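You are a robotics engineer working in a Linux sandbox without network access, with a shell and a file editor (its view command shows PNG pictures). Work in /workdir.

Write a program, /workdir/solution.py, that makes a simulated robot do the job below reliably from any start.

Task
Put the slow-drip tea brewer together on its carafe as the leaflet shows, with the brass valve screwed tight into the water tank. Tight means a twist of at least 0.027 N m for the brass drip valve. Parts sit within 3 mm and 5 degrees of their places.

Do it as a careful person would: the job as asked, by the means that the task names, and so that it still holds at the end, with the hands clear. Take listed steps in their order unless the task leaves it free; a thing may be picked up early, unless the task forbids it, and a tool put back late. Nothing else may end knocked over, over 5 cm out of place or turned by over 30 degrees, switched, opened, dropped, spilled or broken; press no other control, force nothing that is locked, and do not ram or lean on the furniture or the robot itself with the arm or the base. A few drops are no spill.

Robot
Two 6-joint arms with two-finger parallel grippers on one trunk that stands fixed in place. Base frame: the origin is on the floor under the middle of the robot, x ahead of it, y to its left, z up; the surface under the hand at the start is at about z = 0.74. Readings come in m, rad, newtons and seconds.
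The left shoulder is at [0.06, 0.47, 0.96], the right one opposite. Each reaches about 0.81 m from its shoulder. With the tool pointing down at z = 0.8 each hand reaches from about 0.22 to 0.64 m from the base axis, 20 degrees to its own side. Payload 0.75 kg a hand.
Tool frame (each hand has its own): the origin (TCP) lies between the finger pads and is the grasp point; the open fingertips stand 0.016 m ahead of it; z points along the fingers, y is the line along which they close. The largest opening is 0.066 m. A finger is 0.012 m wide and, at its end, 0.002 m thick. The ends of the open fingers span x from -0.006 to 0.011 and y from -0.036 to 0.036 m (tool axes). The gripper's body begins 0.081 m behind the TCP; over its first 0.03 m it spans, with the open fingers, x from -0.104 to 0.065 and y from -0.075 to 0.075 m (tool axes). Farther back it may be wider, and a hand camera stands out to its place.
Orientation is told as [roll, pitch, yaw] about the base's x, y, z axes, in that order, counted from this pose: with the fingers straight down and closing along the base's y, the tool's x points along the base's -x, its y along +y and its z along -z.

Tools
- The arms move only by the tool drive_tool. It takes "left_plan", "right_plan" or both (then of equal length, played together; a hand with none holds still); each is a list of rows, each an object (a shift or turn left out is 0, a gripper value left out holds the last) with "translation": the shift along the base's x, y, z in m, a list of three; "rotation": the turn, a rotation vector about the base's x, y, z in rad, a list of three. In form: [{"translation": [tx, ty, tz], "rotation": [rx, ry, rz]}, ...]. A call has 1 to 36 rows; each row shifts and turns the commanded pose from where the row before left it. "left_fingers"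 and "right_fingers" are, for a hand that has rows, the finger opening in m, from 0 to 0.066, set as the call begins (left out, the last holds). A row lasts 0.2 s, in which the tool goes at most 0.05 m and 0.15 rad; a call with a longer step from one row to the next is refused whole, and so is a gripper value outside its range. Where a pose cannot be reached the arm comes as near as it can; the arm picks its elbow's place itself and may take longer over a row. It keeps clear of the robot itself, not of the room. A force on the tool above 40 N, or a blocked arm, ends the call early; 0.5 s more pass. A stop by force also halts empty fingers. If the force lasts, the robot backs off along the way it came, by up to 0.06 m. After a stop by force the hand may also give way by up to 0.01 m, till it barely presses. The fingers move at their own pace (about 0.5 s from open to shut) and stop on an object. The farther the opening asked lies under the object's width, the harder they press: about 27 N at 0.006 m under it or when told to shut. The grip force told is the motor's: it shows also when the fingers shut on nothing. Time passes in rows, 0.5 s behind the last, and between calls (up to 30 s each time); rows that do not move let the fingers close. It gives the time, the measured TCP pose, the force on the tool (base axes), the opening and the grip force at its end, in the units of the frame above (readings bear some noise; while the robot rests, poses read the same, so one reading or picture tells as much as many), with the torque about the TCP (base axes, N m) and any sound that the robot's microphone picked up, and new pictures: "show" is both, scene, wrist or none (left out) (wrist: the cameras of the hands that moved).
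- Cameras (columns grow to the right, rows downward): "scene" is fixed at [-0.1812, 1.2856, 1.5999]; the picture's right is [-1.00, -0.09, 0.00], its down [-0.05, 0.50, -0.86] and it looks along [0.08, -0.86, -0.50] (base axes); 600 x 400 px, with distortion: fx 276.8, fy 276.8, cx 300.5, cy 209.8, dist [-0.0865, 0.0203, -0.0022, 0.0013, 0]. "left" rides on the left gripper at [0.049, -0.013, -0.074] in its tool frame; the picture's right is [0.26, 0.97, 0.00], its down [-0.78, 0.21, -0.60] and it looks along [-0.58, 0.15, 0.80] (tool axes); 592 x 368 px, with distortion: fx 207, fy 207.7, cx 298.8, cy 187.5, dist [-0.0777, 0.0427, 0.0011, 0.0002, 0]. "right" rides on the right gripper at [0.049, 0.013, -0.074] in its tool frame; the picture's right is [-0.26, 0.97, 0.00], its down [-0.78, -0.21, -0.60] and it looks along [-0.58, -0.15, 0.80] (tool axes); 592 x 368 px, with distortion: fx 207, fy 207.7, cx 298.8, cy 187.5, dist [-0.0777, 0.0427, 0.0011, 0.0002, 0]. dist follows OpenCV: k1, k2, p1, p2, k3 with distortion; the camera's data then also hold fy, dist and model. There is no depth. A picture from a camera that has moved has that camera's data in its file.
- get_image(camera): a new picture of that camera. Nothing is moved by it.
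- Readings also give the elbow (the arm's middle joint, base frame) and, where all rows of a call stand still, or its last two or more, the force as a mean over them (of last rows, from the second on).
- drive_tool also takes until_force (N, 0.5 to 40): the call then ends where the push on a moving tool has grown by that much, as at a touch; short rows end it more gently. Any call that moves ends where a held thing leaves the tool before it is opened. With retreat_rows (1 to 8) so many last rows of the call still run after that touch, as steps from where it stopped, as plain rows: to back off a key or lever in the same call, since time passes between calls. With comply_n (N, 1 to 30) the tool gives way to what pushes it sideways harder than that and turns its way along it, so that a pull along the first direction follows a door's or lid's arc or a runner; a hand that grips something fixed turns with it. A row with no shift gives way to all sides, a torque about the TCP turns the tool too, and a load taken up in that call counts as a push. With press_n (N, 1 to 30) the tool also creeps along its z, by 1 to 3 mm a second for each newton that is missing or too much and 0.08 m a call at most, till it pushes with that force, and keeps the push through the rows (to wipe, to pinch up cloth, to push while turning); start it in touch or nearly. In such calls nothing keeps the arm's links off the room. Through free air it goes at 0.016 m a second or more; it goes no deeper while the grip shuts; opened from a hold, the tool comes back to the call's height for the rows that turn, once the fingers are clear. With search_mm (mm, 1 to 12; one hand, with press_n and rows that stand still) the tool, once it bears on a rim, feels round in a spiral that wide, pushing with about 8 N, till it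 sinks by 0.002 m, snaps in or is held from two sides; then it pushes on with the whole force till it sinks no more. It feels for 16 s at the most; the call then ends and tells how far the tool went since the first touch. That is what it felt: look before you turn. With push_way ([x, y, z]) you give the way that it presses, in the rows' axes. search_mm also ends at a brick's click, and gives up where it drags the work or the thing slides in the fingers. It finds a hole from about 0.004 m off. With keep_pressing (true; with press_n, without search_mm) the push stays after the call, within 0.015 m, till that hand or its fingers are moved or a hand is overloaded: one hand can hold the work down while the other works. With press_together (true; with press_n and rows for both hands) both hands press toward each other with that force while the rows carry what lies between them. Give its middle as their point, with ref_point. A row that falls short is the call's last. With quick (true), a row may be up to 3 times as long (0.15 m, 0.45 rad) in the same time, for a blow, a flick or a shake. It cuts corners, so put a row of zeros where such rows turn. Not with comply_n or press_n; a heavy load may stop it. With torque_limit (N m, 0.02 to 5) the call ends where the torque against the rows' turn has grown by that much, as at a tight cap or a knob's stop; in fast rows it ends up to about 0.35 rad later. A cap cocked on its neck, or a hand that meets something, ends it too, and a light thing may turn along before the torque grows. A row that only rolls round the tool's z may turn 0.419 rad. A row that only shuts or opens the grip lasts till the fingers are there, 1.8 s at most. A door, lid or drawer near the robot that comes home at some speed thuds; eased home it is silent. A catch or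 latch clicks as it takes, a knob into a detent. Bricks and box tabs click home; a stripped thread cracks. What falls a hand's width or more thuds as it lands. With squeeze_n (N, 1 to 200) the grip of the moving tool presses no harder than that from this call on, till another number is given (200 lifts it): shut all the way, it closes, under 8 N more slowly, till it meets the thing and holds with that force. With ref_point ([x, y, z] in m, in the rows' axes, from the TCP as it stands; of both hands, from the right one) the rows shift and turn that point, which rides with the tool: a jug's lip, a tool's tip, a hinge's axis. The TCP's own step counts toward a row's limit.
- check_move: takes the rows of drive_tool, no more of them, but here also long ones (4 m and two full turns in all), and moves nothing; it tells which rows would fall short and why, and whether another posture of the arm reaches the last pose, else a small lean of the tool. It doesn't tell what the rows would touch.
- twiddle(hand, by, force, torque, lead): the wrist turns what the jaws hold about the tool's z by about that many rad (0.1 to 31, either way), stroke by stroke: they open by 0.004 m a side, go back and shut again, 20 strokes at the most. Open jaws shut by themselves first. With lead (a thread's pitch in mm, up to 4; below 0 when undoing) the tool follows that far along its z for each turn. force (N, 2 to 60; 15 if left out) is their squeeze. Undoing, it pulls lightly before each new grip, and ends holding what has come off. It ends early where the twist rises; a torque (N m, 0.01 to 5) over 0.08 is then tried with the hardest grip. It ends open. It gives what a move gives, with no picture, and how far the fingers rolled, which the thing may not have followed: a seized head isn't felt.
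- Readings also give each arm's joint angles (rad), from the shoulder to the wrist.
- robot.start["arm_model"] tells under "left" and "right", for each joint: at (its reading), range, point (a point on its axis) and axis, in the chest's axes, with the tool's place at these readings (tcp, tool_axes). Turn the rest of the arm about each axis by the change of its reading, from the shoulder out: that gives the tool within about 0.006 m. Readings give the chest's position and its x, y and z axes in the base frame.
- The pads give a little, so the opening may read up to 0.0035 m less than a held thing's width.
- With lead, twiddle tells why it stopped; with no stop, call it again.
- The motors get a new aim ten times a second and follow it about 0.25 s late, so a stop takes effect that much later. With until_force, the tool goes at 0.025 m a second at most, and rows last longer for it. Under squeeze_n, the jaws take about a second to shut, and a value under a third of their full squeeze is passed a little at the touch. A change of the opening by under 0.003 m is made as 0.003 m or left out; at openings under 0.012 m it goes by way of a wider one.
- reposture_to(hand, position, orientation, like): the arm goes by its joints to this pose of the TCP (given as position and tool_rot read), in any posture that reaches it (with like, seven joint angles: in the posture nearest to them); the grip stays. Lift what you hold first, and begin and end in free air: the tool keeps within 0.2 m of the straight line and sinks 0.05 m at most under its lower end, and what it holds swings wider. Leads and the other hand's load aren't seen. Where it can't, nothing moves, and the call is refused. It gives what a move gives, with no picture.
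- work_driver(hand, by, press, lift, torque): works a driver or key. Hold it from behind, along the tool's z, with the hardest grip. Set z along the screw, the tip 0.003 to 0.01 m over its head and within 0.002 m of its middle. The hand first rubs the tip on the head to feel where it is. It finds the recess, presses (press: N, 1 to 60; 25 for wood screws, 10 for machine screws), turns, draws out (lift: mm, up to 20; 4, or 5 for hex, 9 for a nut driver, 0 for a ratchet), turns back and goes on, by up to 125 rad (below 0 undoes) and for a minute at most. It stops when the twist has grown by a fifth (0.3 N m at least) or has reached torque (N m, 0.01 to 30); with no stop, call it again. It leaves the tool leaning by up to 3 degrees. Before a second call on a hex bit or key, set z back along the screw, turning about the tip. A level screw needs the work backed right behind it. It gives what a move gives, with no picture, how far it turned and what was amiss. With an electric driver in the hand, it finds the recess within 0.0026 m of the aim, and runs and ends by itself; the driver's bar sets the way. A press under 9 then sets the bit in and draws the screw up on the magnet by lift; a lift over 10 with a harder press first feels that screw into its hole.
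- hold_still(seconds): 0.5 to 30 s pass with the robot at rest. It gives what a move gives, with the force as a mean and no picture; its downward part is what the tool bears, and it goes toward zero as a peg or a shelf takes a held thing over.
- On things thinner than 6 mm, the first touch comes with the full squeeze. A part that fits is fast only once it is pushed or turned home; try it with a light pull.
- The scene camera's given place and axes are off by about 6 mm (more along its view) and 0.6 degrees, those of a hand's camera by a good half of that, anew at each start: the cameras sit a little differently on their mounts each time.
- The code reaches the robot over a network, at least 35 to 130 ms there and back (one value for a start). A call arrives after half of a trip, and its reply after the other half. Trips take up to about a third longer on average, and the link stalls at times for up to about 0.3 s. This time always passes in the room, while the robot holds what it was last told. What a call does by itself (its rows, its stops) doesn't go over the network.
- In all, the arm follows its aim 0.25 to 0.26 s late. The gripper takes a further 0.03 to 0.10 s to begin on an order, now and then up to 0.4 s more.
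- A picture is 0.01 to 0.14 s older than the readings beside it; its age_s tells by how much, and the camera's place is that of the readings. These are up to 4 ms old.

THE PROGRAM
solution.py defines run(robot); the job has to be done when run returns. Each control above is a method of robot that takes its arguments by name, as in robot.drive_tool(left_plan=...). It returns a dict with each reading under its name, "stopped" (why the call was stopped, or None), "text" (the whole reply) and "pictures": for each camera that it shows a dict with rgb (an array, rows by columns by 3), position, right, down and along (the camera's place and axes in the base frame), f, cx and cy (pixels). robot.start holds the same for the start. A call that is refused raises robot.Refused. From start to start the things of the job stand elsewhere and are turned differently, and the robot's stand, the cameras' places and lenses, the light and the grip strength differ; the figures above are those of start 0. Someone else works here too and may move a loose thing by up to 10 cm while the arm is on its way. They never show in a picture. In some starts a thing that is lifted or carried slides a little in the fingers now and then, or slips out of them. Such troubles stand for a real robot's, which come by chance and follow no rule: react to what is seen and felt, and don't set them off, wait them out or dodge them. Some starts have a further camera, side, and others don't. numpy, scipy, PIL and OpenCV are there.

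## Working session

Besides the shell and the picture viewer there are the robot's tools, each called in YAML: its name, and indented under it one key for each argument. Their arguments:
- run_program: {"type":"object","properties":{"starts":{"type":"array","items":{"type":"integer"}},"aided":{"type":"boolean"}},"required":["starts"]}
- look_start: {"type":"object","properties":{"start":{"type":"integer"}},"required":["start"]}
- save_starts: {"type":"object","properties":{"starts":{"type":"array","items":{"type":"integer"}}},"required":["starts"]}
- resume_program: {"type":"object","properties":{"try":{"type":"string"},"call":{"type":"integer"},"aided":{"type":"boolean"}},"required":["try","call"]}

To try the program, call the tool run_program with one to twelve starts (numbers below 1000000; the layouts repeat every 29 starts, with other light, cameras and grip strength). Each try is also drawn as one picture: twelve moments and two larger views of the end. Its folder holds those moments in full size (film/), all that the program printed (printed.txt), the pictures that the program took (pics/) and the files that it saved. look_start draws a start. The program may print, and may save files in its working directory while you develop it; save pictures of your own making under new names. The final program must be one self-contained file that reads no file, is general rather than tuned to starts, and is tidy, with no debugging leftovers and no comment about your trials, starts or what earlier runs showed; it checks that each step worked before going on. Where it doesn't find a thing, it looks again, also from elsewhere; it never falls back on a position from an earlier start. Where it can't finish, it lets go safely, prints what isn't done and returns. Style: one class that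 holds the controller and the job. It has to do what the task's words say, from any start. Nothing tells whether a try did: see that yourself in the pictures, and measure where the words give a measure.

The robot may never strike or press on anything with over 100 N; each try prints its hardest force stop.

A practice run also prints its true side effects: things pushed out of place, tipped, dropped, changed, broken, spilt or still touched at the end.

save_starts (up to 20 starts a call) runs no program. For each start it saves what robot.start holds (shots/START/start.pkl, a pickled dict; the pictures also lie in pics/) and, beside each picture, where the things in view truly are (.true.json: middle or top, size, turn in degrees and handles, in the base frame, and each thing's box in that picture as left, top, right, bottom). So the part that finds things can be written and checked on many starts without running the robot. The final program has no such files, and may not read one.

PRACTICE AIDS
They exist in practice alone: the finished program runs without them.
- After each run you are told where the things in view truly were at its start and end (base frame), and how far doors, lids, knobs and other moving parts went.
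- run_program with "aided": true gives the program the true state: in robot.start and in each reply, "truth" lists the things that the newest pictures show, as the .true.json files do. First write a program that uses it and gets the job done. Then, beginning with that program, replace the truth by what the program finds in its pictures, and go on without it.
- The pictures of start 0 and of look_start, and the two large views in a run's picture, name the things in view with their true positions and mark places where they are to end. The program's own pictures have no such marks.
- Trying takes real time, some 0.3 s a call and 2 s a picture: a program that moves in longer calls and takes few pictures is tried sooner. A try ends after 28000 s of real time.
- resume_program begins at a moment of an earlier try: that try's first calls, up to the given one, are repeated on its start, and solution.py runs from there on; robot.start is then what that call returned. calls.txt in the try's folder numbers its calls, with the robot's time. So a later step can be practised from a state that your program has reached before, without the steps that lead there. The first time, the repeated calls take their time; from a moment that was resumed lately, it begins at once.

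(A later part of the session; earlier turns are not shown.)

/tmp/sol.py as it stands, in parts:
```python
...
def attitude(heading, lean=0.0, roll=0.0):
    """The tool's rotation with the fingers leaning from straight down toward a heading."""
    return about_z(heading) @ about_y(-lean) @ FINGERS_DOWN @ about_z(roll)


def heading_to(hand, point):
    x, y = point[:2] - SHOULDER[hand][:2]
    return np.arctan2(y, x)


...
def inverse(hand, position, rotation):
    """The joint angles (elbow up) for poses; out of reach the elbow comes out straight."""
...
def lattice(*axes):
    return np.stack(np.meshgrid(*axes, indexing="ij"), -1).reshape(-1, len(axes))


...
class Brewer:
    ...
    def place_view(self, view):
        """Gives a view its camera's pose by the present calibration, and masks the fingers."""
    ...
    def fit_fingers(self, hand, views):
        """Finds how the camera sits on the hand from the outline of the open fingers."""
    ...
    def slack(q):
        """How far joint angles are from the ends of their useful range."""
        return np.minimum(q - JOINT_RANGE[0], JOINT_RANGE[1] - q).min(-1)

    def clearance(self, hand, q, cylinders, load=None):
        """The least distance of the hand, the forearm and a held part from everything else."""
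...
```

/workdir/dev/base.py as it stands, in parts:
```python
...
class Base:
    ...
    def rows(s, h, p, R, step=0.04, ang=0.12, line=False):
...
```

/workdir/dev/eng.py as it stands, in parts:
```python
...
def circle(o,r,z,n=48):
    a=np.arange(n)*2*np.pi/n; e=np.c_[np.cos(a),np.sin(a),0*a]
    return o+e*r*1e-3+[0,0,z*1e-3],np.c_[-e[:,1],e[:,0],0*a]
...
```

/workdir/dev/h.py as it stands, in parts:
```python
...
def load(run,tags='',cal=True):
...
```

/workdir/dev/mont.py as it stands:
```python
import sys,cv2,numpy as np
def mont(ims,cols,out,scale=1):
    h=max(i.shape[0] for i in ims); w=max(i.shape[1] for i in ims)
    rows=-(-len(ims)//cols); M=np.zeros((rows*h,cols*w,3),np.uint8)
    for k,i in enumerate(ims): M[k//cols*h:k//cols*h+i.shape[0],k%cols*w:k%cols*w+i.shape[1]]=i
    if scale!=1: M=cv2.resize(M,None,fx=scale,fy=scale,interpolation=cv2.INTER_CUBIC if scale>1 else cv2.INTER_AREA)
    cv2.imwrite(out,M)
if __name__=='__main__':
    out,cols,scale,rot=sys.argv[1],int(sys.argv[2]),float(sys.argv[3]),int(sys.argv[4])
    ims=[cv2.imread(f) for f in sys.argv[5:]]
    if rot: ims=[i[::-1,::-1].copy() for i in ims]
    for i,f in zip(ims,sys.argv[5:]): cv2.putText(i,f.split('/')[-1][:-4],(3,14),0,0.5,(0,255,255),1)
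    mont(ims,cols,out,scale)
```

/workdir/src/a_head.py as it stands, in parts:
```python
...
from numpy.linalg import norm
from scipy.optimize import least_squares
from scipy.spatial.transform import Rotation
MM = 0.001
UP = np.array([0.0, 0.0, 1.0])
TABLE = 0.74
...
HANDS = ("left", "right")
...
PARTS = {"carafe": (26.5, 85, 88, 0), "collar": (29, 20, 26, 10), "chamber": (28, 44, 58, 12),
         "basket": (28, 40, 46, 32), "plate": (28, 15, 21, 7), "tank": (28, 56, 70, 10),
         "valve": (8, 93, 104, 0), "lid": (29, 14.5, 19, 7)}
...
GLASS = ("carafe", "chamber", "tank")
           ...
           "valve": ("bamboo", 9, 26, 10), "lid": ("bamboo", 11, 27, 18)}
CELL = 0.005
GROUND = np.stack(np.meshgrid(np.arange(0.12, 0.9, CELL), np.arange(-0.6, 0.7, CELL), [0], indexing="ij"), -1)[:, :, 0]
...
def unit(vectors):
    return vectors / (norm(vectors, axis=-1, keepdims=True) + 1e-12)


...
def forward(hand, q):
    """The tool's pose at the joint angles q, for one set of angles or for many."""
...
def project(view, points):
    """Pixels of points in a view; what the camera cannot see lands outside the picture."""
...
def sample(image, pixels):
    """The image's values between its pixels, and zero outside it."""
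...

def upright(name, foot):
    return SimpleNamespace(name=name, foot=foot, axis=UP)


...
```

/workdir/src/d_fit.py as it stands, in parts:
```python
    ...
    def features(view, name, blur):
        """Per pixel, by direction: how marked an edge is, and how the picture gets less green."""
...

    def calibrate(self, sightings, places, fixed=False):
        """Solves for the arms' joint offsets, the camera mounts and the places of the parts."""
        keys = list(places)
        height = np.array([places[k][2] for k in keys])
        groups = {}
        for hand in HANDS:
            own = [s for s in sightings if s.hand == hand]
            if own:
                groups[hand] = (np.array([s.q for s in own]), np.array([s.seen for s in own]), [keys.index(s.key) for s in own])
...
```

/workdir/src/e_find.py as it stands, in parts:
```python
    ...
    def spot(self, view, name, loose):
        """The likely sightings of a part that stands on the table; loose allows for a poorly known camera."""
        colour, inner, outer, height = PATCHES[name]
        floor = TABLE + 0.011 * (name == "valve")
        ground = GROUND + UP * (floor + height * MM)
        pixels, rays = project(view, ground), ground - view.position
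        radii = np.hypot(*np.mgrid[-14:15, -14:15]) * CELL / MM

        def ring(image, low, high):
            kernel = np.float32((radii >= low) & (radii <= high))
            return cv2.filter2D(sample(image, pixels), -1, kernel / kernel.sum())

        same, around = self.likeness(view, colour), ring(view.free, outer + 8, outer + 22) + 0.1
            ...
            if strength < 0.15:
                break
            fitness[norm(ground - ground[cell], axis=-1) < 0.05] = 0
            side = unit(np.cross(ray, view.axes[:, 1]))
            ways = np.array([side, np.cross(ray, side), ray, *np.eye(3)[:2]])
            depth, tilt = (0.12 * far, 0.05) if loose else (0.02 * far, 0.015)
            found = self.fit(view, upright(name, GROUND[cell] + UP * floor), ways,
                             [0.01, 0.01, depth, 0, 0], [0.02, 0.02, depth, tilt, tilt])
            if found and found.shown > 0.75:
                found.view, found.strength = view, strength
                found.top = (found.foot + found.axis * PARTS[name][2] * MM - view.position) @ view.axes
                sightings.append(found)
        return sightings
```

```bash
cd /workdir; cat src/g_job.py; cat dev/e17.py; cat dev/h.py
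```

```text
    # ------------------------------------------------------------------ handling

    def park(self, hand):
        """Takes a hand to its own side, out of the other's way."""
        place = np.array([0.3, np.copysign(0.55, SHOULDER[hand][1]), 1.08])
        if norm(self.pose(hand)[0] - place) > 0.05:
            self.travel(hand, place, attitude(0))

    def back_off(self, hand):
        """Draws the open hand back along its fingers."""
        at, rotation = self.pose(hand)
        self.line(hand, at - STANDOFF * rotation[:, 2], rotation, step=0.01)

    def holds(self, hand, name):
        return -0.006 < self.gap(hand) - 2 * PARTS[name][0] * MM < 0.004

    def pick(self, hand, name, rotation):
        """Takes a part, looking at it twice on the way in, and lifts it."""
        back = -STANDOFF * rotation[:, 2]
        self.travel(hand, self.grip_pose(name, self.feet[name], rotation)[0] + back, rotation)
        for way in (0.5, 0):
            fit = self.locate(self.look(hand, "pick " + name), name)
            if fit is None:
                raise self.lost(name, "is not where it was")
            moved, self.feet[name] = norm(fit.foot - self.feet[name]), fit.foot
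            if moved > 0.02:
                raise Mishap(f"the {name} has been moved")
            at = self.grip_pose(name, fit.foot, rotation)[0]
            self.line(hand, at + way * back, rotation, step=0.01)
        self.settle(hand, at, rotation, PINCH, across=1.5 * MM)
        self.fingers(hand, 0)
        if not self.holds(hand, name):
            raise self.lost(name, "was not between the fingers")
        at, axes = self.pose(hand)
        self.arms[hand].load = SimpleNamespace(name=name, foot=(fit.foot - at) @ axes, axis=UP @ axes)
        self.look(hand, "shut " + name)
        rise = RISE[name] * MM if fit.foot[2] > TABLE + 0.03 else 0.03
        if not self.line(hand, at + UP * rise, rotation, step=0.01):
            raise Mishap(f"the {name} did not come up")

    def rest_pose(self, hand, foot, rotation):
        """The tool's pose, near this rotation, that stands the held part upright on a place."""
        load = self.arms[hand].load
        rotation = turn(np.cross(rotation @ load.axis, UP)) @ rotation
        return foot - rotation @ load.foot, rotation

    def put(self, hand, goal, rotation):
        """Sets the held part down on the table or on the tower, and lets go once it is seated."""
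        load = self.arms[hand].load
        name, on_tower = load.name, goal[2] > TABLE + 0.03
        rise, entry = (RISE[name] * MM, ENTRY[name] * MM) if on_tower else (0.03, 0)
        for _ in range(3):
            at, axes = self.rest_pose(hand, goal + UP * rise, rotation)
            self.travel(hand, at + (self.peep(hand, at, axes) if on_tower else 0), axes)
            view = self.look(hand, "aside " + name)
            self.check_load(view)
            if on_tower:
                goal = self.locate_tower(view) + UP * (self.seat(name) - self.seat(self.top()))
            for _ in range(3):
                before = load.foot
                for height in sorted({rise, entry + 0.008}, reverse=True):
                    self.line(hand, *self.rest_pose(hand, goal + UP * height, rotation), step=0.01)
                self.check_load(self.look(hand, "near " + name))
                if norm(load.foot - before) < 0.003:
                    break
            self.settle(hand, *self.rest_pose(hand, goal + UP * (entry + 0.005), rotation), load.foot)
            at, axes = self.rest_pose(hand, goal, rotation)
            self.line(hand, at - UP * 0.003, axes, step=0.004, learn=False)
            if not self.holds(hand, name):
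                raise Mishap(f"the {name} left the fingers")
            if self.pose(hand)[0][2] - at[2] < 0.0035:
                break
            self.line(hand, self.pose(hand)[0] + UP * 0.015, axes)
        else:
            raise Mishap(f"the {name} does not go down to its place")
        self.look(hand, "down " + name)
        self.fingers(hand, OPEN)
        self.arms[hand].load, self.feet[name] = None, goal
        self.back_off(hand)
        fit = self.locate(self.look(hand, "back " + name), name)
        if fit is None:
            raise self.lost(name, "is not where it was set down")
        self.feet[name] = fit.foot
        if on_tower and (norm(fit.foot[:2] - goal[:2]) > 0.005 or fit.foot[2] - goal[2] > 0.004 or fit.axis[2] < 0.997):
            raise Mishap(f"the {name} is not seated")

    def peep(self, hand, position, rotation):
        """The sidestep from above the tower that shows most of its top past the held part."""
        load, ahead = self.arms[hand].load, unit(np.cross(rotation[:, 1], UP))
        ahead *= -np.sign(ahead @ rotation[:, 0])
        return ahead * 0.035 * max(0, 1 - np.arccos(-rotation[2, 2]) / 0.5) * (load.name != "valve")

    def carry(self, name, goal):
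        """Brings a part to a place, or to a free place on the way if no one grip serves both."""
        plan = self.plan_carry(name, self.feet, goal)
        direct = plan is not None
        if not direct:
            goal = self.free_spot(name)
            plan = self.plan_carry(name, self.feet, goal)
        self.park(HANDS[plan.hand == "left"])
        self.pick(plan.hand, name, plan.pick)
        self.put(plan.hand, goal, plan.put)
        return direct

    def screw(self, hand):
        """Turns the valve in, pressing down so that the tank does not turn along."""
        turned = 0
        for force in (5, 5, 5, 10, 14, 17, 17):
            rotation = attitude(heading_to(hand, self.feet["valve"]), roll=-STROKE)
            self.swing(hand, self.grip_pose("valve", self.feet["valve"], rotation)[0] + UP * 0.012, rotation)
            fit = self.locate(self.look(hand, "knob"), "valve")
            if fit is None:
                raise self.lost("valve", "is not in the tank")
            self.feet["valve"] = fit.foot
            at = self.grip_pose("valve", fit.foot, rotation)[0]
            self.line(hand, at, rotation)
            self.settle(hand, at, rotation, PINCH * UP, across=0.8 * MM)
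            self.fingers(hand, 0)
            if not self.holds(hand, "valve"):
                raise Mishap("the valve's knob was not between the fingers")
            self.bear(hand, force)
            start = self.joints(hand)[5]
            free = self.roll(hand, STROKE if force < 12 else -0.5, 0.14 if force < 8 else 0.07, torque_limit=TWIST)
            turned += self.joints(hand)[5] - start
            self.look(hand, "turned %d %.1f %s" % (force, turned, free))
            self.bear(hand, 0)
            self.fingers(hand, OPEN)
            if not self.arms[hand].anchored:
                self.anchor(hand)
            if not free and force > 12:
                return self.back_off(hand)
        raise Trouble("the valve does not come tight")

    def lost(self, name, what):
        self.missing.add(name)
        return Mishap(f"the {name} {what}")

    def recover(self):
        """Frees both hands after a mishap: a held part goes down on the table."""
        for hand, arm in self.arms.items():
            if arm.load and self.holds(hand, arm.load.name):
                raise Trouble("still holding")
            if arm.load:
                at, axes = self.pose(hand)
                self.feet[arm.load.name] = np.r_[(at + axes @ arm.load.foot)[:2], TABLE]
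                self.missing.add(arm.load.name)
                arm.load = None
            if self.gap(hand) < OPEN - 0.003:
                self.fingers(hand, OPEN)
                self.back_off(hand)

    # ------------------------------------------------------------------ the job

    def top(self):
        return [name for name in self.built if name != "valve"][-1]

    def advance(self, name):
        """One step toward having this part in the tower; says whether it now is."""
        if self.missing:
            return self.search(self.missing.pop())
        if name == "carafe":
            for blocker in self.in_the_way(self.site)[0]:
                return self.carry(blocker, self.free_spot(blocker)) and False
            if norm(self.feet[name][:2] - self.site) < 0.001:
                return True
        done = self.carry(name, np.r_[self.site, TABLE + self.seat(name)])
        if done and name == "carafe":
            self.site = self.feet[name][:2]
        if done and name == "valve":
            self.screw("left")
        return done

    def work(self):
        self.survey()
        self.site = self.choose_site()
        for name in PARTS:
            for _ in range(12):
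                try:
                    if self.advance(name):
                        break
                except Mishap as mishap:
                    print(mishap)
                    self.recover()
            else:
                raise Trouble(f"the {name} could not be put in its place")
            self.built.append(name)
        for hand in HANDS:
            self.park(hand)
import pickle
np.set_printoptions(suppress=True,precision=1,linewidth=200)
NAMES={'glass carafe':'carafe','black collar':'collar','short glass chamber':'chamber','steel flower basket':'basket','copper shower plate':'plate','blue-striped water tank':'tank','bamboo lid':'lid','brass drip valve':'valve','bamboo valve holder':'holder'}
def truthpos(r):
    o={}
    for t in r['truth']:
        if t['name'] in NAMES:
            n=NAMES[t['name']]; o[n]=np.array([t['centre'][0],t['centre'][1],t['foot_top_z'][0]])
            if n=='carafe': a=np.radians(t['yaw']); o[n]-=0.0165*np.array([np.cos(a),np.sin(a),0])
    return o
def say(*a): print(*a,file=open('say.txt','a'))
class Tap:
    def __init__(s,r): s.r=r; s.start=r.start; s.Refused=r.Refused; s.n=0
    def __getattr__(s,k):
        def f(**a):
            s.n+=1; s.last=getattr(s.r,k)(**a)
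            odd=[str(v)[8:70] if kk=='stopped' else kk+' '+str(v) for kk,v in s.last.items() if 'reach' in kk or 'heard' in kk or (kk=='stopped' and v)]
            if odd: print('  call',s.n,k,odd)
            return s.last
        return f
class Aided(Brewer):
    def __init__(s,r): Brewer.__init__(s,r); s.log=[]; s.raw={}
    def look(s,h,tag=''):
        v=Brewer.look(s,h); r=s.robot.last; v.truth=truthpos(r); v.raw={NAMES.get(t['name']):t for t in r['truth']}; s.raw.update(v.raw); l=s.arms[h].load
        s.log.append((tag,h,r,{k:x for k,x in s.now.items() if k not in('pictures','text','truth')},dict(call=s.robot.n,feet=dict(s.feet),built=list(s.built),load=l and SimpleNamespace(**vars(l)))))
        n=tag.split()[-1]; n=n if n in PARTS else 'valve'
        if tag!='survey': say(s.robot.n,tag,h,round(np.arccos(-v.tool[1][2,2]),2),s.gap(h),*[(m,t['centre'],t['foot_top_z'][0],t['tilt'],t['yaw']) for m,t in v.raw.items() if m==n or (s.built and m==s.top() and tag[:4] not in('pick','shut'))])
        return v
    def true(s,v,n):
        t=v.raw.get(n)
        if t: return SimpleNamespace(foot=np.r_[v.truth[n][:2],t['centre'][2]-PARTS[n][2]*MM/2],axis=np.array([0,0,np.cos(np.radians(t['tilt']))]),tilt=t['tilt'])
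    def locate(s,v,n):
        f=s.true(v,n)
        if f and f.tilt>15: print('TIPPED',n,v.raw[n]); raise Trouble
        if f and norm(f.foot-s.feet[n])<0.03:
            r=n in RINGS and s.fit_part(v,n,f.foot,0.04)
            if r and norm(r.foot-f.foot)<0.008 and not s.log[-1][0].startswith('back'): f.foot[:2]=r.foot[:2]
            return f
    def check_load(s,v):
        l=s.arms[v.hand].load; P,Q=v.tool; f=s.true(v,l.name)
        if not s.holds(v.hand,l.name): raise Mishap('left the fingers')
        new=(f.foot-P)@Q
        if f.tilt>2 or abs(new-l.foot).max()>0.007: print('  slid',s.robot.n,l.name,s.log[-1][0],(new-l.foot)*1e3,'tilt',f.tilt)
        l.foot=new
    def locate_tower(s,v): return s.true(v,s.top()).foot
    def search(s,n):
        for h in HANDS:
            if s.pose(h)[0][2]<0.95: s.travel(h,s.pose(h)[0]*[1,1,0]+[0,0,0.95],attitude(heading_to(h,s.pose(h)[0]),max(0,norm(s.pose(h)[0][:2]-SHOULDER[h][:2])-0.52)*5)); s.look(h,'search '+n)
        r=s.robot.get_image(camera='scene'); T=truthpos(r); t=[t for t in r['truth'] if NAMES.get(t['name'])==n]; print('  search',n,s.feet[n]*1e3,t and (t[0]['centre'],t[0]['tilt']))
        if n in T: s.feet[n]=T[n]
        if t and t[0]['tilt']>15: raise Trouble('tipped')
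    def survey(s):
        s.feet={n:f for n,f in truthpos(s.robot.start).items()}; V=[]
        for h in HANDS: s.anchor(h)
        s.swing('right',np.array([0.3,-0.55,1.08]),attitude(0))
        for h in HANDS:
            sg=1 if h=='left' else -1
            for x,y,z,t,sw in [(0.33,0.28,1.0,-0.3,0),(0.32,0.12,1.0,-0.25,0),(0.33,-0.02,0.97,0.15,0.3),(0.48,0.10,0.97,0.15,0),(0.40,0.12,0.95,0.3,-0.5),(0.52,0.28,0.99,-0.1,0),(0.45,0.3,0.97,0,1.0)]:
                p=np.array([x,y*sg,z]); s.swing(h,p,attitude(heading_to(h,p)+sw*sg*(-1 if t==0 else 1),t)); V.append(s.look(h,'survey'))
            s.swing(h,np.array([0.3,0.55*sg,1.08]),attitude(0))
            s.fit_fingers(h,V[-7:])
        for spread in(0.1,0.02):
            S=[];places={}
            for v in V:
                s.place_view(v); s.feet.update(v.truth)
                for n,f in v.truth.items():
                    if n not in RINGS: continue
                    top=f+UP*PARTS[n][2]*MM; ray=top-v.position
                    if norm(ray)>0.45 or unit(ray)[2]>-0.3: continue
                    r=s.fit_part(v,n,f,spread)
                    if r and r.score>0.4 and r.free>0.8:
                        key=(n,)+tuple(f); places[key]=top; S.append(SimpleNamespace(hand=v.hand,q=v.q,seen=r.seen,key=key))
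            s.calibrate(S,places,True)
        s.feet={n:s.feet[n] for n in PARTS}
        s.table_edge=min(min(f[0] for f in s.feet.values())-0.055,0.35)
def run(robot):
    b=Aided(Tap(robot))
    try: b.work(); print('DONE',[(np.array(b.raw[n]['centre'][:2])-b.feet['carafe'][:2])*1e3 for n in list(PARTS)[1:]])
    except Trouble as e: print('trouble',e,b.built)
    finally: pickle.dump((b.log,{h:np.r_[a.offsets,a.mount] for h,a in b.arms.items()},robot.start),open('log.pkl','wb'))
import sys,pickle,glob,os,time,re; sys.path.insert(0,'/workdir/dev')
src=''.join(open(f).read() for f in sorted(glob.glob('/workdir/src/[a-y]_*.py')))
open('/tmp/sol.py','w').write(src)
exec(compile(src,'/tmp/sol.py','exec'))
from mont import mont
np.set_printoptions(suppress=True,precision=1,linewidth=200)
NAMES={'glass carafe':'carafe','black collar':'collar','short glass chamber':'chamber','steel flower basket':'basket','copper shower plate':'plate','blue-striped water tank':'tank','bamboo lid':'lid','brass drip valve':'valve','bamboo valve holder':'holder'}
TALL={'carafe':88,'collar':26,'chamber':58,'basket':46,'plate':21,'tank':70,'valve':104,'lid':19,'holder':22}
def truthpos(r):
    o={}
    for t in r['truth']:
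        if t['name'] in NAMES:
            n=NAMES[t['name']]; z=(t['centre'][2]-TALL[n]/2000+t['foot_top_z'][0]+t['foot_top_z'][1]-TALL[n]/1000)/3
            o[n]=np.array([t['centre'][0],t['centre'][1],0.74 if abs(z-0.74)<0.0006 else z])
            if n=='carafe': a=np.radians(t['yaw']); o[n]-=0.0165*np.array([np.cos(a),np.sin(a),0])
    return o
class Replay:
    def __init__(s,start): s.start=start
    def drive_tool(s,**k): return s.l
    def get_image(s,camera): return s.r
def load(run,tags='',cal=True):
    log,C,start=pickle.load(open(f'/workdir/runs/{run}/log.pkl','rb')); R=Replay(start); b=Brewer(R); V=[]
    if cal and isinstance(C,dict):
        for h,x in C.items(): b.arms[h].offsets,b.arms[h].mount=x[:6],x[6:]; b.arms[h].mount_seen=x[6:]
    for k,(t,c,r,l,*x) in enumerate(log):
        if not re.search(tags,f'{t} #{k};'): continue
        R.l,R.r=l,r; v=b.look(c); v.tag,v.k,v.run=t,k,run; v.truth=truthpos(r) if 'truth' in r else {}; v.meta=x[0] if x else {}
        v.raw={NAMES.get(t['name'],t['name']):t for t in r.get('truth',[])}; V.append(v)
    return b,V
def dots(im,px,col=(0,0,255),s=1,rad=0):
    for p in px.reshape(-1,2): cv2.circle(im,(int(round((p[0]+.5)*s-.5)),int(round((p[1]+.5)*s-.5))),rad,col,-1)
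def crop(v,centre,half,size,marks=(),text='',gamma=0.75):
    c=np.round(project(v,centre)).astype(int); r=int(half*v.focal[0]/((centre-v.position)@v.axes[:,2]))+2; s=size/(2*r)
    im=cv2.copyMakeBorder(v.rgb,400,400,400,400,0)[c[1]-r+400:c[1]+r+400,c[0]-r+400:c[0]+r+400,::-1].astype(np.float32)
    im=cv2.resize((255*(im/255)**gamma).astype(np.uint8),(size,size),interpolation=cv2.INTER_CUBIC)
    for px,col in marks: dots(im,px-(c-r),col,s,1)
    im=im[::-1,::-1].copy(); cv2.putText(im,text,(3,13),0,0.45,(0,255,255),1); return im
RUNS11=['011_start%d'%i for i in(1,2,5,6,7,8,10,13,15,16,19,24)]
RUNS34=['033_start5']+['034_start%d'%i for i in(3,8,14,16,24,30,35,40,46,50,55,57)]
```

```bash
cd /workdir; cat dev/p13.py; cat dev/p14.py; cat dev/show.py dev/mont.py; ls runs | tail -40; ls shots | head -40
```

```text
from h import *
from multiprocessing import Pool
import collections
a=np.arange(16)*np.pi/8; O=np.c_[np.cos(a),np.sin(a),0*a]
def go(run):
    b,V=load(run,'^survey'); out=[]; ims=[]
    for v in V:
        for n in GLASS+('plate',):
            S=b.spot(v,n,False); f=v.truth.get(n); H=v.features['hues']
            for s in S:
                s.view=None; s.run,s.k=run,v.k; s.far=norm(s.top); s.what=min(list(v.truth)+['none'],key=lambda m:norm(v.truth[m][:2]-s.foot[:2]) if m!='none' else 0.03)
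                ring=lambda r,z:sample(H,project(v,s.foot+(O*r+UP*z)*MM)).mean(0)
                s.c=ring(5,14)-ring(18,14); s.st=ring(28.4,52)-(ring(28.4,45)+ring(28.4,59))/2; s.o=ring(35,4)
                out.append(s)
            if n=='plate' and f is not None and not any(s.what==n for s in S) and norm(f-v.position)<0.48 and unit(f-v.position)[2]<-0.45 and sample(v.free,project(v,b.outline(v,upright(n,f))[0])).mean()>0.95: ims.append(crop(v,f,0.08,200,text=f'{run[9:]} {v.k}'))
        v.features={}
    return out,ims
if __name__=='__main__':
    cv2.setNumThreads(1); np.set_printoptions(precision=0)
    with Pool(2) as p: R=p.map(go,RUNS34)
    C=collections.defaultdict(list); mont(sum([r[1] for r in R],[])[:16],8,'/workdir/pics/m.png')
    for s in sum([r[0] for r in R],[]): C[s.name,s.what if s.what in GLASS+(s.name,) else 'other'].append(s)
    P=lambda x:np.percentile(np.array(x)*100,[5,50,95],axis=0).T
    for k in sorted(C): S=C[k]; print(k,len(S),'score',P([s.score for s in S]),'str',P([s.strength for s in S]),'centre',*P([s.c[:2] for s in S]),'stripe',*P([s.st[1:] for s in S]))
from h import *
R=[]
for run in RUNS34:
    for t,h,r,l,x in pickle.load(open(f'/workdir/runs/{run}/log.pkl','rb'))[0]:
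        if t[:4] not in('down','turn'): R.append((l[h+'_joint angles'][3],norm(l[h+'_ft_force'])))
R=np.array(R)
for a in np.arange(0.4,1.5,0.1):
    m=(R[:,0]>=a)&(R[:,0]<a+0.1)
    if m.any(): print('%.1f'%a,m.sum(),np.percentile(R[m,1],[50,90,100]))
import sys,pickle,cv2,numpy as np,re
from mont import mont
ims=[]
for run in sys.argv[1].split(','):
  log=pickle.load(open(f'/workdir/runs/{run}/log.pkl','rb'))[0]
  for k,(t,h,r,l,*x) in enumerate(log):
    if re.search(sys.argv[2],f'{t} #{k};'):
        im=r['pictures'][h]['rgb'][::-1,::-1,::-1][60:,130:462].astype(np.float32); im=cv2.resize((255*(im/255)**0.75).astype(np.uint8),None,fx=1.4,fy=1.4,interpolation=cv2.INTER_CUBIC)
        cv2.putText(im,f'{run[4:]} {k} {t} {h[0]}',(3,14),0,0.5,(0,255,255),1); ims.append(im)
mont(ims,4,'/workdir/pics/m.png',float(sys.argv[3]) if len(sys.argv)>3 else 1)
import sys,cv2,numpy as np
def mont(ims,cols,out,scale=1):
    h=max(i.shape[0] for i in ims); w=max(i.shape[1] for i in ims)
    rows=-(-len(ims)//cols); M=np.zeros((rows*h,cols*w,3),np.uint8)
    for k,i in enumerate(ims): M[k//cols*h:k//cols*h+i.shape[0],k%cols*w:k%cols*w+i.shape[1]]=i
    if scale!=1: M=cv2.resize(M,None,fx=scale,fy=scale,interpolation=cv2.INTER_CUBIC if scale>1 else cv2.INTER_AREA)
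    cv2.imwrite(out,M)
if __name__=='__main__':
    out,cols,scale,rot=sys.argv[1],int(sys.argv[2]),float(sys.argv[3]),int(sys.argv[4])
    ims=[cv2.imread(f) for f in sys.argv[5:]]
    if rot: ims=[i[::-1,::-1].copy() for i in ims]
    for i,f in zip(ims,sys.argv[5:]): cv2.putText(i,f.split('/')[-1][:-4],(3,14),0,0.5,(0,255,255),1)
    mont(ims,cols,out,scale)
014_start9
015_start9
016_start5
017_start5
018_start1
019_start1
020_start1
020_start2
021_start1
022_start1
023_start1
024_start1
024_start2
025_start1
025_start2
025_start3
026_start1
026_start2
027_start1
028_start1
029_start1
030_start1
031_start1
032_start1
033_start5
034_start14
034_start16
034_start24
034_start3
034_start30
034_start35
034_start40
034_start46
034_start50
034_start55
034_start57
034_start8
035_start14
036_start14
037_start14
0
1
10
11
12
13
14
15
16
17
18
19
2
20
21
22
23
24
25
26
27
28
3
4
5
6
7
8
9
```

View /workdir/start0/pics/000_scene.png

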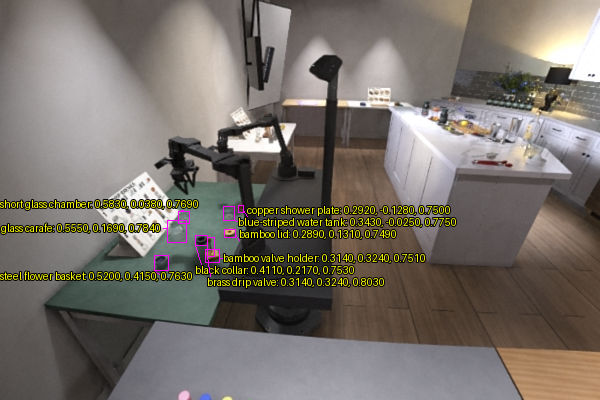

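```bash
cd /workdir/dev; cat > q0.py <<'E'
from h import *
b,V=load(sys.argv[1],sys.argv[2])
ims=[]
for v in V:
    im=(255*(v.rgb[::-1,::-1,::-1]/255)**0.8).astype(np.uint8).copy(); cv2.putText(im,f'{v.k} {v.tag} {v.hand}',(3,14),0,0.6,(0,255,255),1); ims.append(im)
mont(ims,4,'/workdir/pics/m.png',0.75)
E
python q0.py 034_start8 ^survey
```

```text
(no output)
```

View /workdir/pics/m.png

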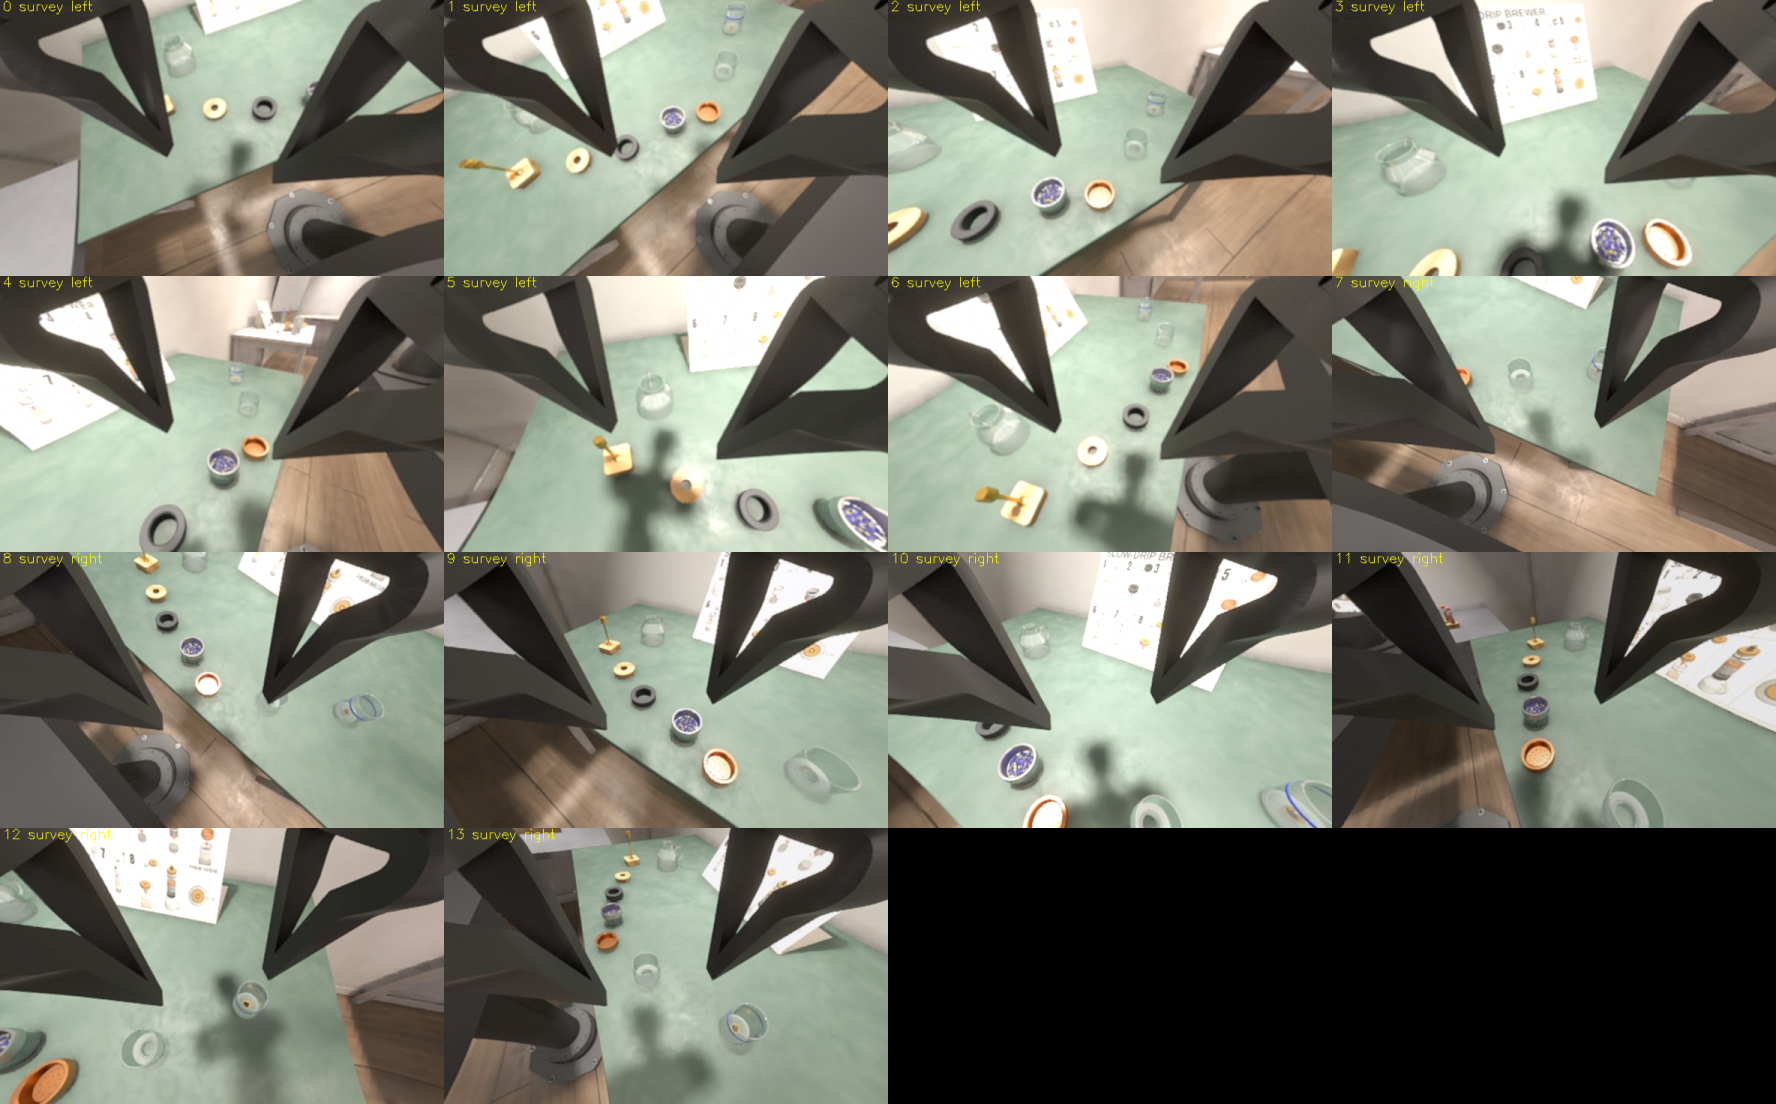

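```bash
cd /workdir; python - <<'E'
import re
s=open('src/d_fit.py').read()
i=s.index('    def calibrate(')
open('src/d_fit.py','w').write(s[:i].rstrip()+'\n')
s=open('src/a_head.py').read()
s=s.replace('from scipy.optimize import least_squares','from scipy.optimize import least_squares, linear_sum_assignment')
s=s.replace('''CELL = 0.005''','''# The least match that counts as seeing a part.
LEAST_MATCH = {"carafe": 0.42, "collar": 0.55, "chamber": 0.42, "basket": 0.55, "plate": 0.55, "tank": 0.42,
               "valve": 0.6, "lid": 0.7}
# Where the left hand looks first (the right one mirrors it): x, y, z, lean and swerve.
SURVEY = ((0.33, 0.28, 1.0, -0.3, 0), (0.32, 0.12, 1.0, -0.25, 0), (0.33, -0.02, 0.97, 0.15, 0.3),
          (0.48, 0.1, 0.97, 0.15, 0), (0.4, 0.12, 0.95, 0.3, -0.5), (0.52, 0.28, 0.99, -0.1, 0),
          (0.45, 0.3, 0.97, 0, -1))
CELL = 0.005''')
s=s.replace('''def upright(''','''def circle(centre, radius, count=16):
    angles = np.arange(count) * 2 * np.pi / count
    return centre + radius * np.c_[np.cos(angles), np.sin(angles), 0 * angles]


def upright(''')
open('src/a_head.py','w').write(s)
s=open('src/e_find.py').read()
s=s.replace('''            if found and found.shown > 0.75:
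''','''            if found and name in GLASS:
                middle, rim = (sample(view.features["hues"], project(view, circle(found.foot + 0.014 * UP, r)))[:, 0]
                               for r in (0.005, 0.018))
                if (middle.mean() - rim.mean() > 0.05) != (name == "tank"):      # the tank's brass nut
                    continue
            if found and found.shown > 0.75 and found.score > LEAST_MATCH[name]:
''').replace("found.view, found.strength = view, strength","found.view = view")
s=s.rstrip()+'''

    def gather(self, views, names, loose=False):
        """Groups what the views show by place, and gives each part the group most like it."""
        sightings, groups = [], []
        for view in views:
            self.place_view(view)
            sightings += [sighting for name in names for sighting in self.spot(view, name, loose)]
            view.features.clear()
        for sighting in sorted(sightings, key=lambda s: -s.score):
            apart = [norm(np.mean([s.foot[:2] for s in group], 0) - sighting.foot[:2]) for group in groups]
            if apart and min(apart) < (0.05 if loose else 0.03):
                groups[np.argmin(apart)].append(sighting)
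            else:
                groups.append([sighting])
        own = [[[s for s in group if s.name == name] for group in groups] for name in names]
        ranks = np.array([[sum(s.score / 2 ** i for i, s in enumerate(group)) for group in row] for row in own])
        return {names[i]: own[i][j] for i, j in zip(*linear_sum_assignment(ranks, maximize=True)) if own[i][j]}

    def calibrate(self, found):
        """Solves for the arms' joint offsets and the camera mounts, so that the sightings agree."""
        tops = np.array([np.r_[self.middle(group)[:2], self.floor(name) + PARTS[name][2] * MM]
                         for name, group in found.items()])
        seen = [(s.view.hand, s.view.q, s.top, i) for i, group in enumerate(found.values()) for s in group]
        seen = {hand: [np.array(column) for column in zip(*[row[1:] for row in seen if row[0] == hand])]
                for hand in HANDS}

        def misses(x):
            places, terms = tops + np.c_[x[24:].reshape(-1, 2), 0 * tops[:, 2]], [x[24:] / 0.05]
            for hand, (offsets, mount) in zip(HANDS, x[:24].reshape(2, 2, 6)):
                terms += [offsets / 0.04, (mount - self.arms[hand].mount_seen) / np.repeat([0.0005, 0.003], 3)]
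                if seen[hand]:
                    q, top, which = seen[hand]
                    (position, rotation), (shift, axes) = forward(hand, q + offsets), self.mount(hand, mount)
                    local = (np.einsum("ni,nij->nj", places[which] - position, rotation) - shift) @ axes
                    far = norm(local, axis=1, keepdims=True)
                    terms += [(np.cross(local, unit(top)) / np.hypot(0.0005, 0.002 * far)).ravel(),
                              (norm(top, axis=1) / far[:, 0] - 1) / 0.03]
            return np.concatenate(terms)

        x = np.concatenate([np.r_[arm.offsets, arm.mount] for arm in self.arms.values()] + [np.zeros(2 * len(tops))])
        x = least_squares(misses, x, loss="soft_l1", x_scale=0.01, max_nfev=30).x
        x = least_squares(misses, x, loss="cauchy", f_scale=2, x_scale=0.01, max_nfev=30).x
        for arm, (offsets, mount) in zip(self.arms.values(), x[:24].reshape(2, 2, 6)):
            arm.offsets, arm.mount = offsets, mount
        for name, top, shift in zip(found, tops, x[24:].reshape(-1, 2)):
            self.feet[name] = np.r_[top[:2] + shift, self.floor(name)]

    @staticmethod
    def middle(sightings):
        return np.median([s.foot for s in sightings], 0)

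    @staticmethod
    def floor(name):
        """The height of a loose part's foot; the valve stands in its holder."""
        return TABLE + 0.011 * (name == "valve")
'''
s=s.replace('''        floor = TABLE + 0.011 * (name == "valve")
''','''        floor = self.floor(name)
''')
open('src/e_find.py','w').write(s)
E
cat > dev/q1.py <<'E'
from h import *
from multiprocessing import Pool
def go(run):
    b,V=load(run,'^survey',cal=False); t=time.time(); T={}
    for v in V: T.update(v.truth)
    C=pickle.load(open(f'/workdir/runs/{run}/log.pkl','rb'))[1]
    for h in HANDS: b.fit_fingers(h,[v for v in V if v.hand==h])
    out=run+'\n'
    for names,loose in ([n for n in PARTS if n not in GLASS],True),(list(PARTS),False):
        F=b.gather(V,names,loose); b.calibrate(F)
        out+='  '+' '.join('%s:%d/%d %.0f'%(n[:3],sum(s.view.hand=='left' for s in F[n]),sum(s.view.hand=='right' for s in F[n]),norm(b.feet[n]-T[n])*1e3) if n in F else n+' MISSING' for n in names)+' t=%.0f'%(time.time()-t)
        if isinstance(C,dict): out+=' dq '+' '.join('%.0f'%(abs(b.arms[h].offsets-C[h][:6]).max()*1e3) for h in HANDS)
        out+='\n'
    return out
if __name__=='__main__':
    cv2.setNumThreads(1)
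    with Pool(2) as p: print(''.join(p.map(go,eval(sys.argv[1]))))
E
cd dev; OMP_NUM_THREADS=1 python q1.py RUNS34
```

```text
033_start5
  col:3/2 4 bas:4/1 7 pla:3/3 5 valve MISSING lid:5/4 4 t=8 dq 9 24
  car:1/1 3 col:3/2 4 cha:6/5 5 bas:4/1 7 pla:3/3 6 tan:4/5 7 valve MISSING lid:5/4 4 t=18 dq 10 7
034_start3
  col:4/0 1 bas:6/4 1 pla:3/5 1 val:4/3 1 lid:5/3 1 t=6 dq 2 6
  car:2/6 2 col:4/0 1 cha:0/3 1 bas:6/4 1 pla:2/5 1 tan:6/5 1 val:4/3 1 lid:5/2 1 t=15 dq 2 8
034_start8
  col:6/3 4 bas:5/5 4 pla:3/2 4 val:3/0 6 lid:3/1 5 t=8 dq 9 16
  car:3/0 6 col:6/3 3 cha:3/4 6 bas:5/5 4 pla:4/2 3 tan:0/3 7 val:3/0 5 lid:3/2 4 t=17 dq 7 12
034_start14
  col:5/5 3 bas:3/0 3 pla:4/6 4 val:1/0 2 lid:4/2 3 t=6 dq 9 11
  car:2/1 2 col:4/5 3 cha:0/1 3 bas:3/0 3 pla:4/6 3 tan:0/4 3 val:1/0 2 lid:4/2 3 t=14 dq 8 9
034_start16
  col:6/5 7 bas:4/4 7 pla:3/3 5 val:5/3 8 lid:4/1 10 t=5 dq 22 10
  car:5/0 11 col:6/4 7 cha:4/4 5 bas:4/4 7 pla:2/3 5 tan:1/3 8 val:5/3 9 lid:4/1 10 t=14 dq 22 11
034_start24
  col:1/1 5 bas:2/1 6 pla:1/3 4 valve MISSING lid:4/1 7 t=5 dq 11 8
  car:0/2 5 col:1/1 5 cha:6/5 6 bas:2/1 6 pla:1/3 4 tan:4/6 5 valve MISSING lid:4/1 6 t=12 dq 9 5
034_start30
  col:1/1 1 bas:1/1 3 pla:3/3 5 val:2/1 1 lid:6/3 4 t=5 dq 6 16
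  car:4/4 3 col:1/1 1 cha:0/3 5 bas:1/1 3 pla:3/3 4 tan:1/5 4 val:2/0 1 lid:6/3 4 t=15 dq 7 7
034_start35
  col:4/5 4 bas:1/0 4 pla:3/6 4 val:1/0 7 lid:3/0 5 t=5 dq 14 8
  car:5/1 5 col:4/5 5 cha:5/4 4 bas:1/0 5 pla:4/6 6 tan:6/4 5 val:1/0 7 lid:3/0 6 t=13 dq 11 9
034_start40
  col:5/2 9 bas:6/2 8 pla:0/3 8 val:4/1 9 lid:5/6 8 t=6 dq 13 9
  car:4/1 8 col:5/3 8 cha:3/5 7 bas:6/2 7 pla:2/3 7 tan:2/3 7 val:4/1 9 lid:5/6 8 t=15 dq 15 8
034_start46
  col:1/1 2 bas:2/2 3 pla:6/6 3 val:4/2 2 lid:5/3 3 t=6 dq 3 3
  car:6/3 2 col:1/1 2 cha:1/0 2 bas:2/2 3 pla:6/6 2 tan:0/3 1 val:4/1 2 lid:5/3 3 t=15 dq 3 10
034_start50
  col:2/1 4 bas:2/0 7 pla:3/2 3 val:3/3 6 lid:2/1 6 t=5 dq 25 23
  car:3/4 4 col:2/1 4 cha:3/2 5 bas:2/0 8 pla:3/2 3 tan:0/3 1 val:3/3 7 lid:2/1 7 t=14 dq 28 7
034_start55
  col:5/3 5 bas:3/5 6 pla:2/5 7 val:2/0 22 lid:4/1 7 t=6 dq 11 6
  car:5/6 5 col:5/3 5 cha:0/1 5 bas:3/5 6 pla:2/5 7 tan:0/2 6 val:2/0 3 lid:4/0 6 t=14 dq 9 6
034_start57
  col:6/6 4 bas:3/0 4 pla:5/4 5 val:4/1 3 lid:5/3 5 t=5 dq 8 17
  car:1/5 4 col:6/6 4 cha:1/1 4 bas:3/0 3 pla:4/4 4 tan:1/4 5 val:3/1 3 lid:5/3 4 t=15 dq 8 14
```

```bash
cd /workdir/dev; cat > q2.py <<'E'
from h import *
b,V=load('034_start8','^survey',cal=False); v0={h:[v for v in V if v.hand==h][0] for h in HANDS}
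G=lattice(np.arange(0.27,0.74,0.045),np.arange(-0.40,0.53,0.045),[TABLE])
def mk(h,row):
    x,y,z,t,sw=row; sg=1 if h=='left' else -1; p=np.array([x,y*sg,z]); v=SimpleNamespace(**vars(v0[h])); v.q=inverse(h,p,attitude(heading_to(h,p)+sw*sg,t)); b.place_view(v); return v
def cov(v):
    pts=G[:,None]+np.vstack([circle(UP*0.01,0.035,8),circle(UP*0.07,0.028,8),[UP*0.115]]); r=G-v.position
    return (sample(v.free,project(v,pts)).mean(1)>0.93)&(norm(r,axis=1)<0.48)&(unit(r)[:,2]<-0.45)&(r@v.axes[:,2]>0.05)
def show(rows):
    C=sum(cov(mk(h,r))*1 for h in HANDS for r in rows); print(C.reshape(11,-1)[::-1,::-1]); return C
if __name__=='__main__':
  show(SURVEY)
  cand=[]
  for row in lattice([0.3,0.38,0.46,0.54],[0,0.1,0.2,0.3,0.4,0.5],[0.97,1.02],[-0.3,-0.1,0.1,0.3],[-1,-0.5,0,0.5,1]):
    v=mk('left',row)
    if b.slack(v.q)>0.12 and b.clearance('left',v.q,np.array([[0,0,0,0.]]))>0.03: cand.append((row,cov(v)*1+cov(mk('right',row))))
  print(len(cand)); rows=list(SURVEY); C=sum(cov(mk(h,r))*1 for h in HANDS for r in rows)
  for i in range(4):
    r,c=min(cand,key=lambda rc:(0.5**(C+rc[1])).sum()); C=C+c; rows.append(r); print(np.round(r,2).tolist(),(0.5**C).sum(),C.min())
    if i==2: show(rows)
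E
OMP_NUM_THREADS=1 python q2.py
```

```text
[[0 0 0 1 3 2 1 1 2 2 2 2 2 1 2 1 1 2 3 1 0]
 [0 0 1 1 3 2 2 1 3 1 2 2 2 1 2 2 2 2 3 1 1]
 [1 0 1 1 2 3 3 3 2 4 3 2 3 4 2 3 3 3 3 1 1]
 [1 1 1 2 2 3 3 5 7 5 4 4 4 4 7 5 3 3 3 1 2]
 [1 1 1 2 3 4 5 6 7 7 6 6 5 7 7 7 5 2 4 3 1]
 [1 1 1 3 4 5 4 6 7 9 8 6 7 9 8 6 4 5 4 3 2]
 [1 0 1 1 3 4 5 5 7 9 9 8 9 9 8 6 4 4 3 1 1]
 [1 1 0 1 3 3 2 3 5 7 8 8 8 7 5 4 2 3 3 1 0]
 [1 1 1 1 2 3 2 1 1 2 5 4 5 2 1 1 2 3 3 1 1]
 [1 1 1 1 1 3 1 1 1 2 2 0 2 2 1 1 1 3 1 1 1]
 [0 1 1 1 1 1 2 2 2 2 0 2 0 0 2 2 1 2 1 1 1]]
733
[0.54, 0.3, 1.02, -0.1, 1.0] 51.0546875 0
[0.3, 0.3, 1.02, -0.3, -1.0] 37.4609375 0
[0.38, 0.2, 0.97, -0.3, 0.5] 28.974609375 0
[[ 1  1  1  2  3  2  1  1  3  3  2  2  2  1  3  1  1  2  3  2  1]
 [ 1  1  2  2  4  3  3  3  5  2  3  2  3  2  4  4  3  3  4  2  2]
 [ 2  1  2  2  4  4  5  5  4  5  4  2  4  5  3  5  5  4  5  2  2]
 [ 2  2  3  4  4  5  5  7  8  6  4  4  4  5  8  7  5  5  6  3  4]
 [ 1  2  3  4  5  6  7  7  8  8  6  6  5  7  8  8  7  4  6  5  3]
 [ 1  2  3  5  6  7  5  7  8  9  8  6  7  9  9  7  5  7  6  5  4]
 [ 1  2  3  3  5  5  6  6  8 10  9  8  9 10  9  7  5  5  4  3  3]
 [ 3  3  3  3  5  3  3  5  6  8  9  8  9  8  6  6  4  4  5  3  3]
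 [ 3  3  4  4  4  5  4  3  2  3  6  4  6  3  2  3  4  5  5  4  4]
 [ 3  3  4  3  3  5  3  3  3  4  4  2  4  4  3  3  3  5  3  3  4]
 [ 0  3  3  3  3  3  3  3  3  3  1  2  1  1  3  3  2  4  3  3  3]]
[0.46, 0.2, 0.97, -0.3, 0.0] 22.4169921875 0
```

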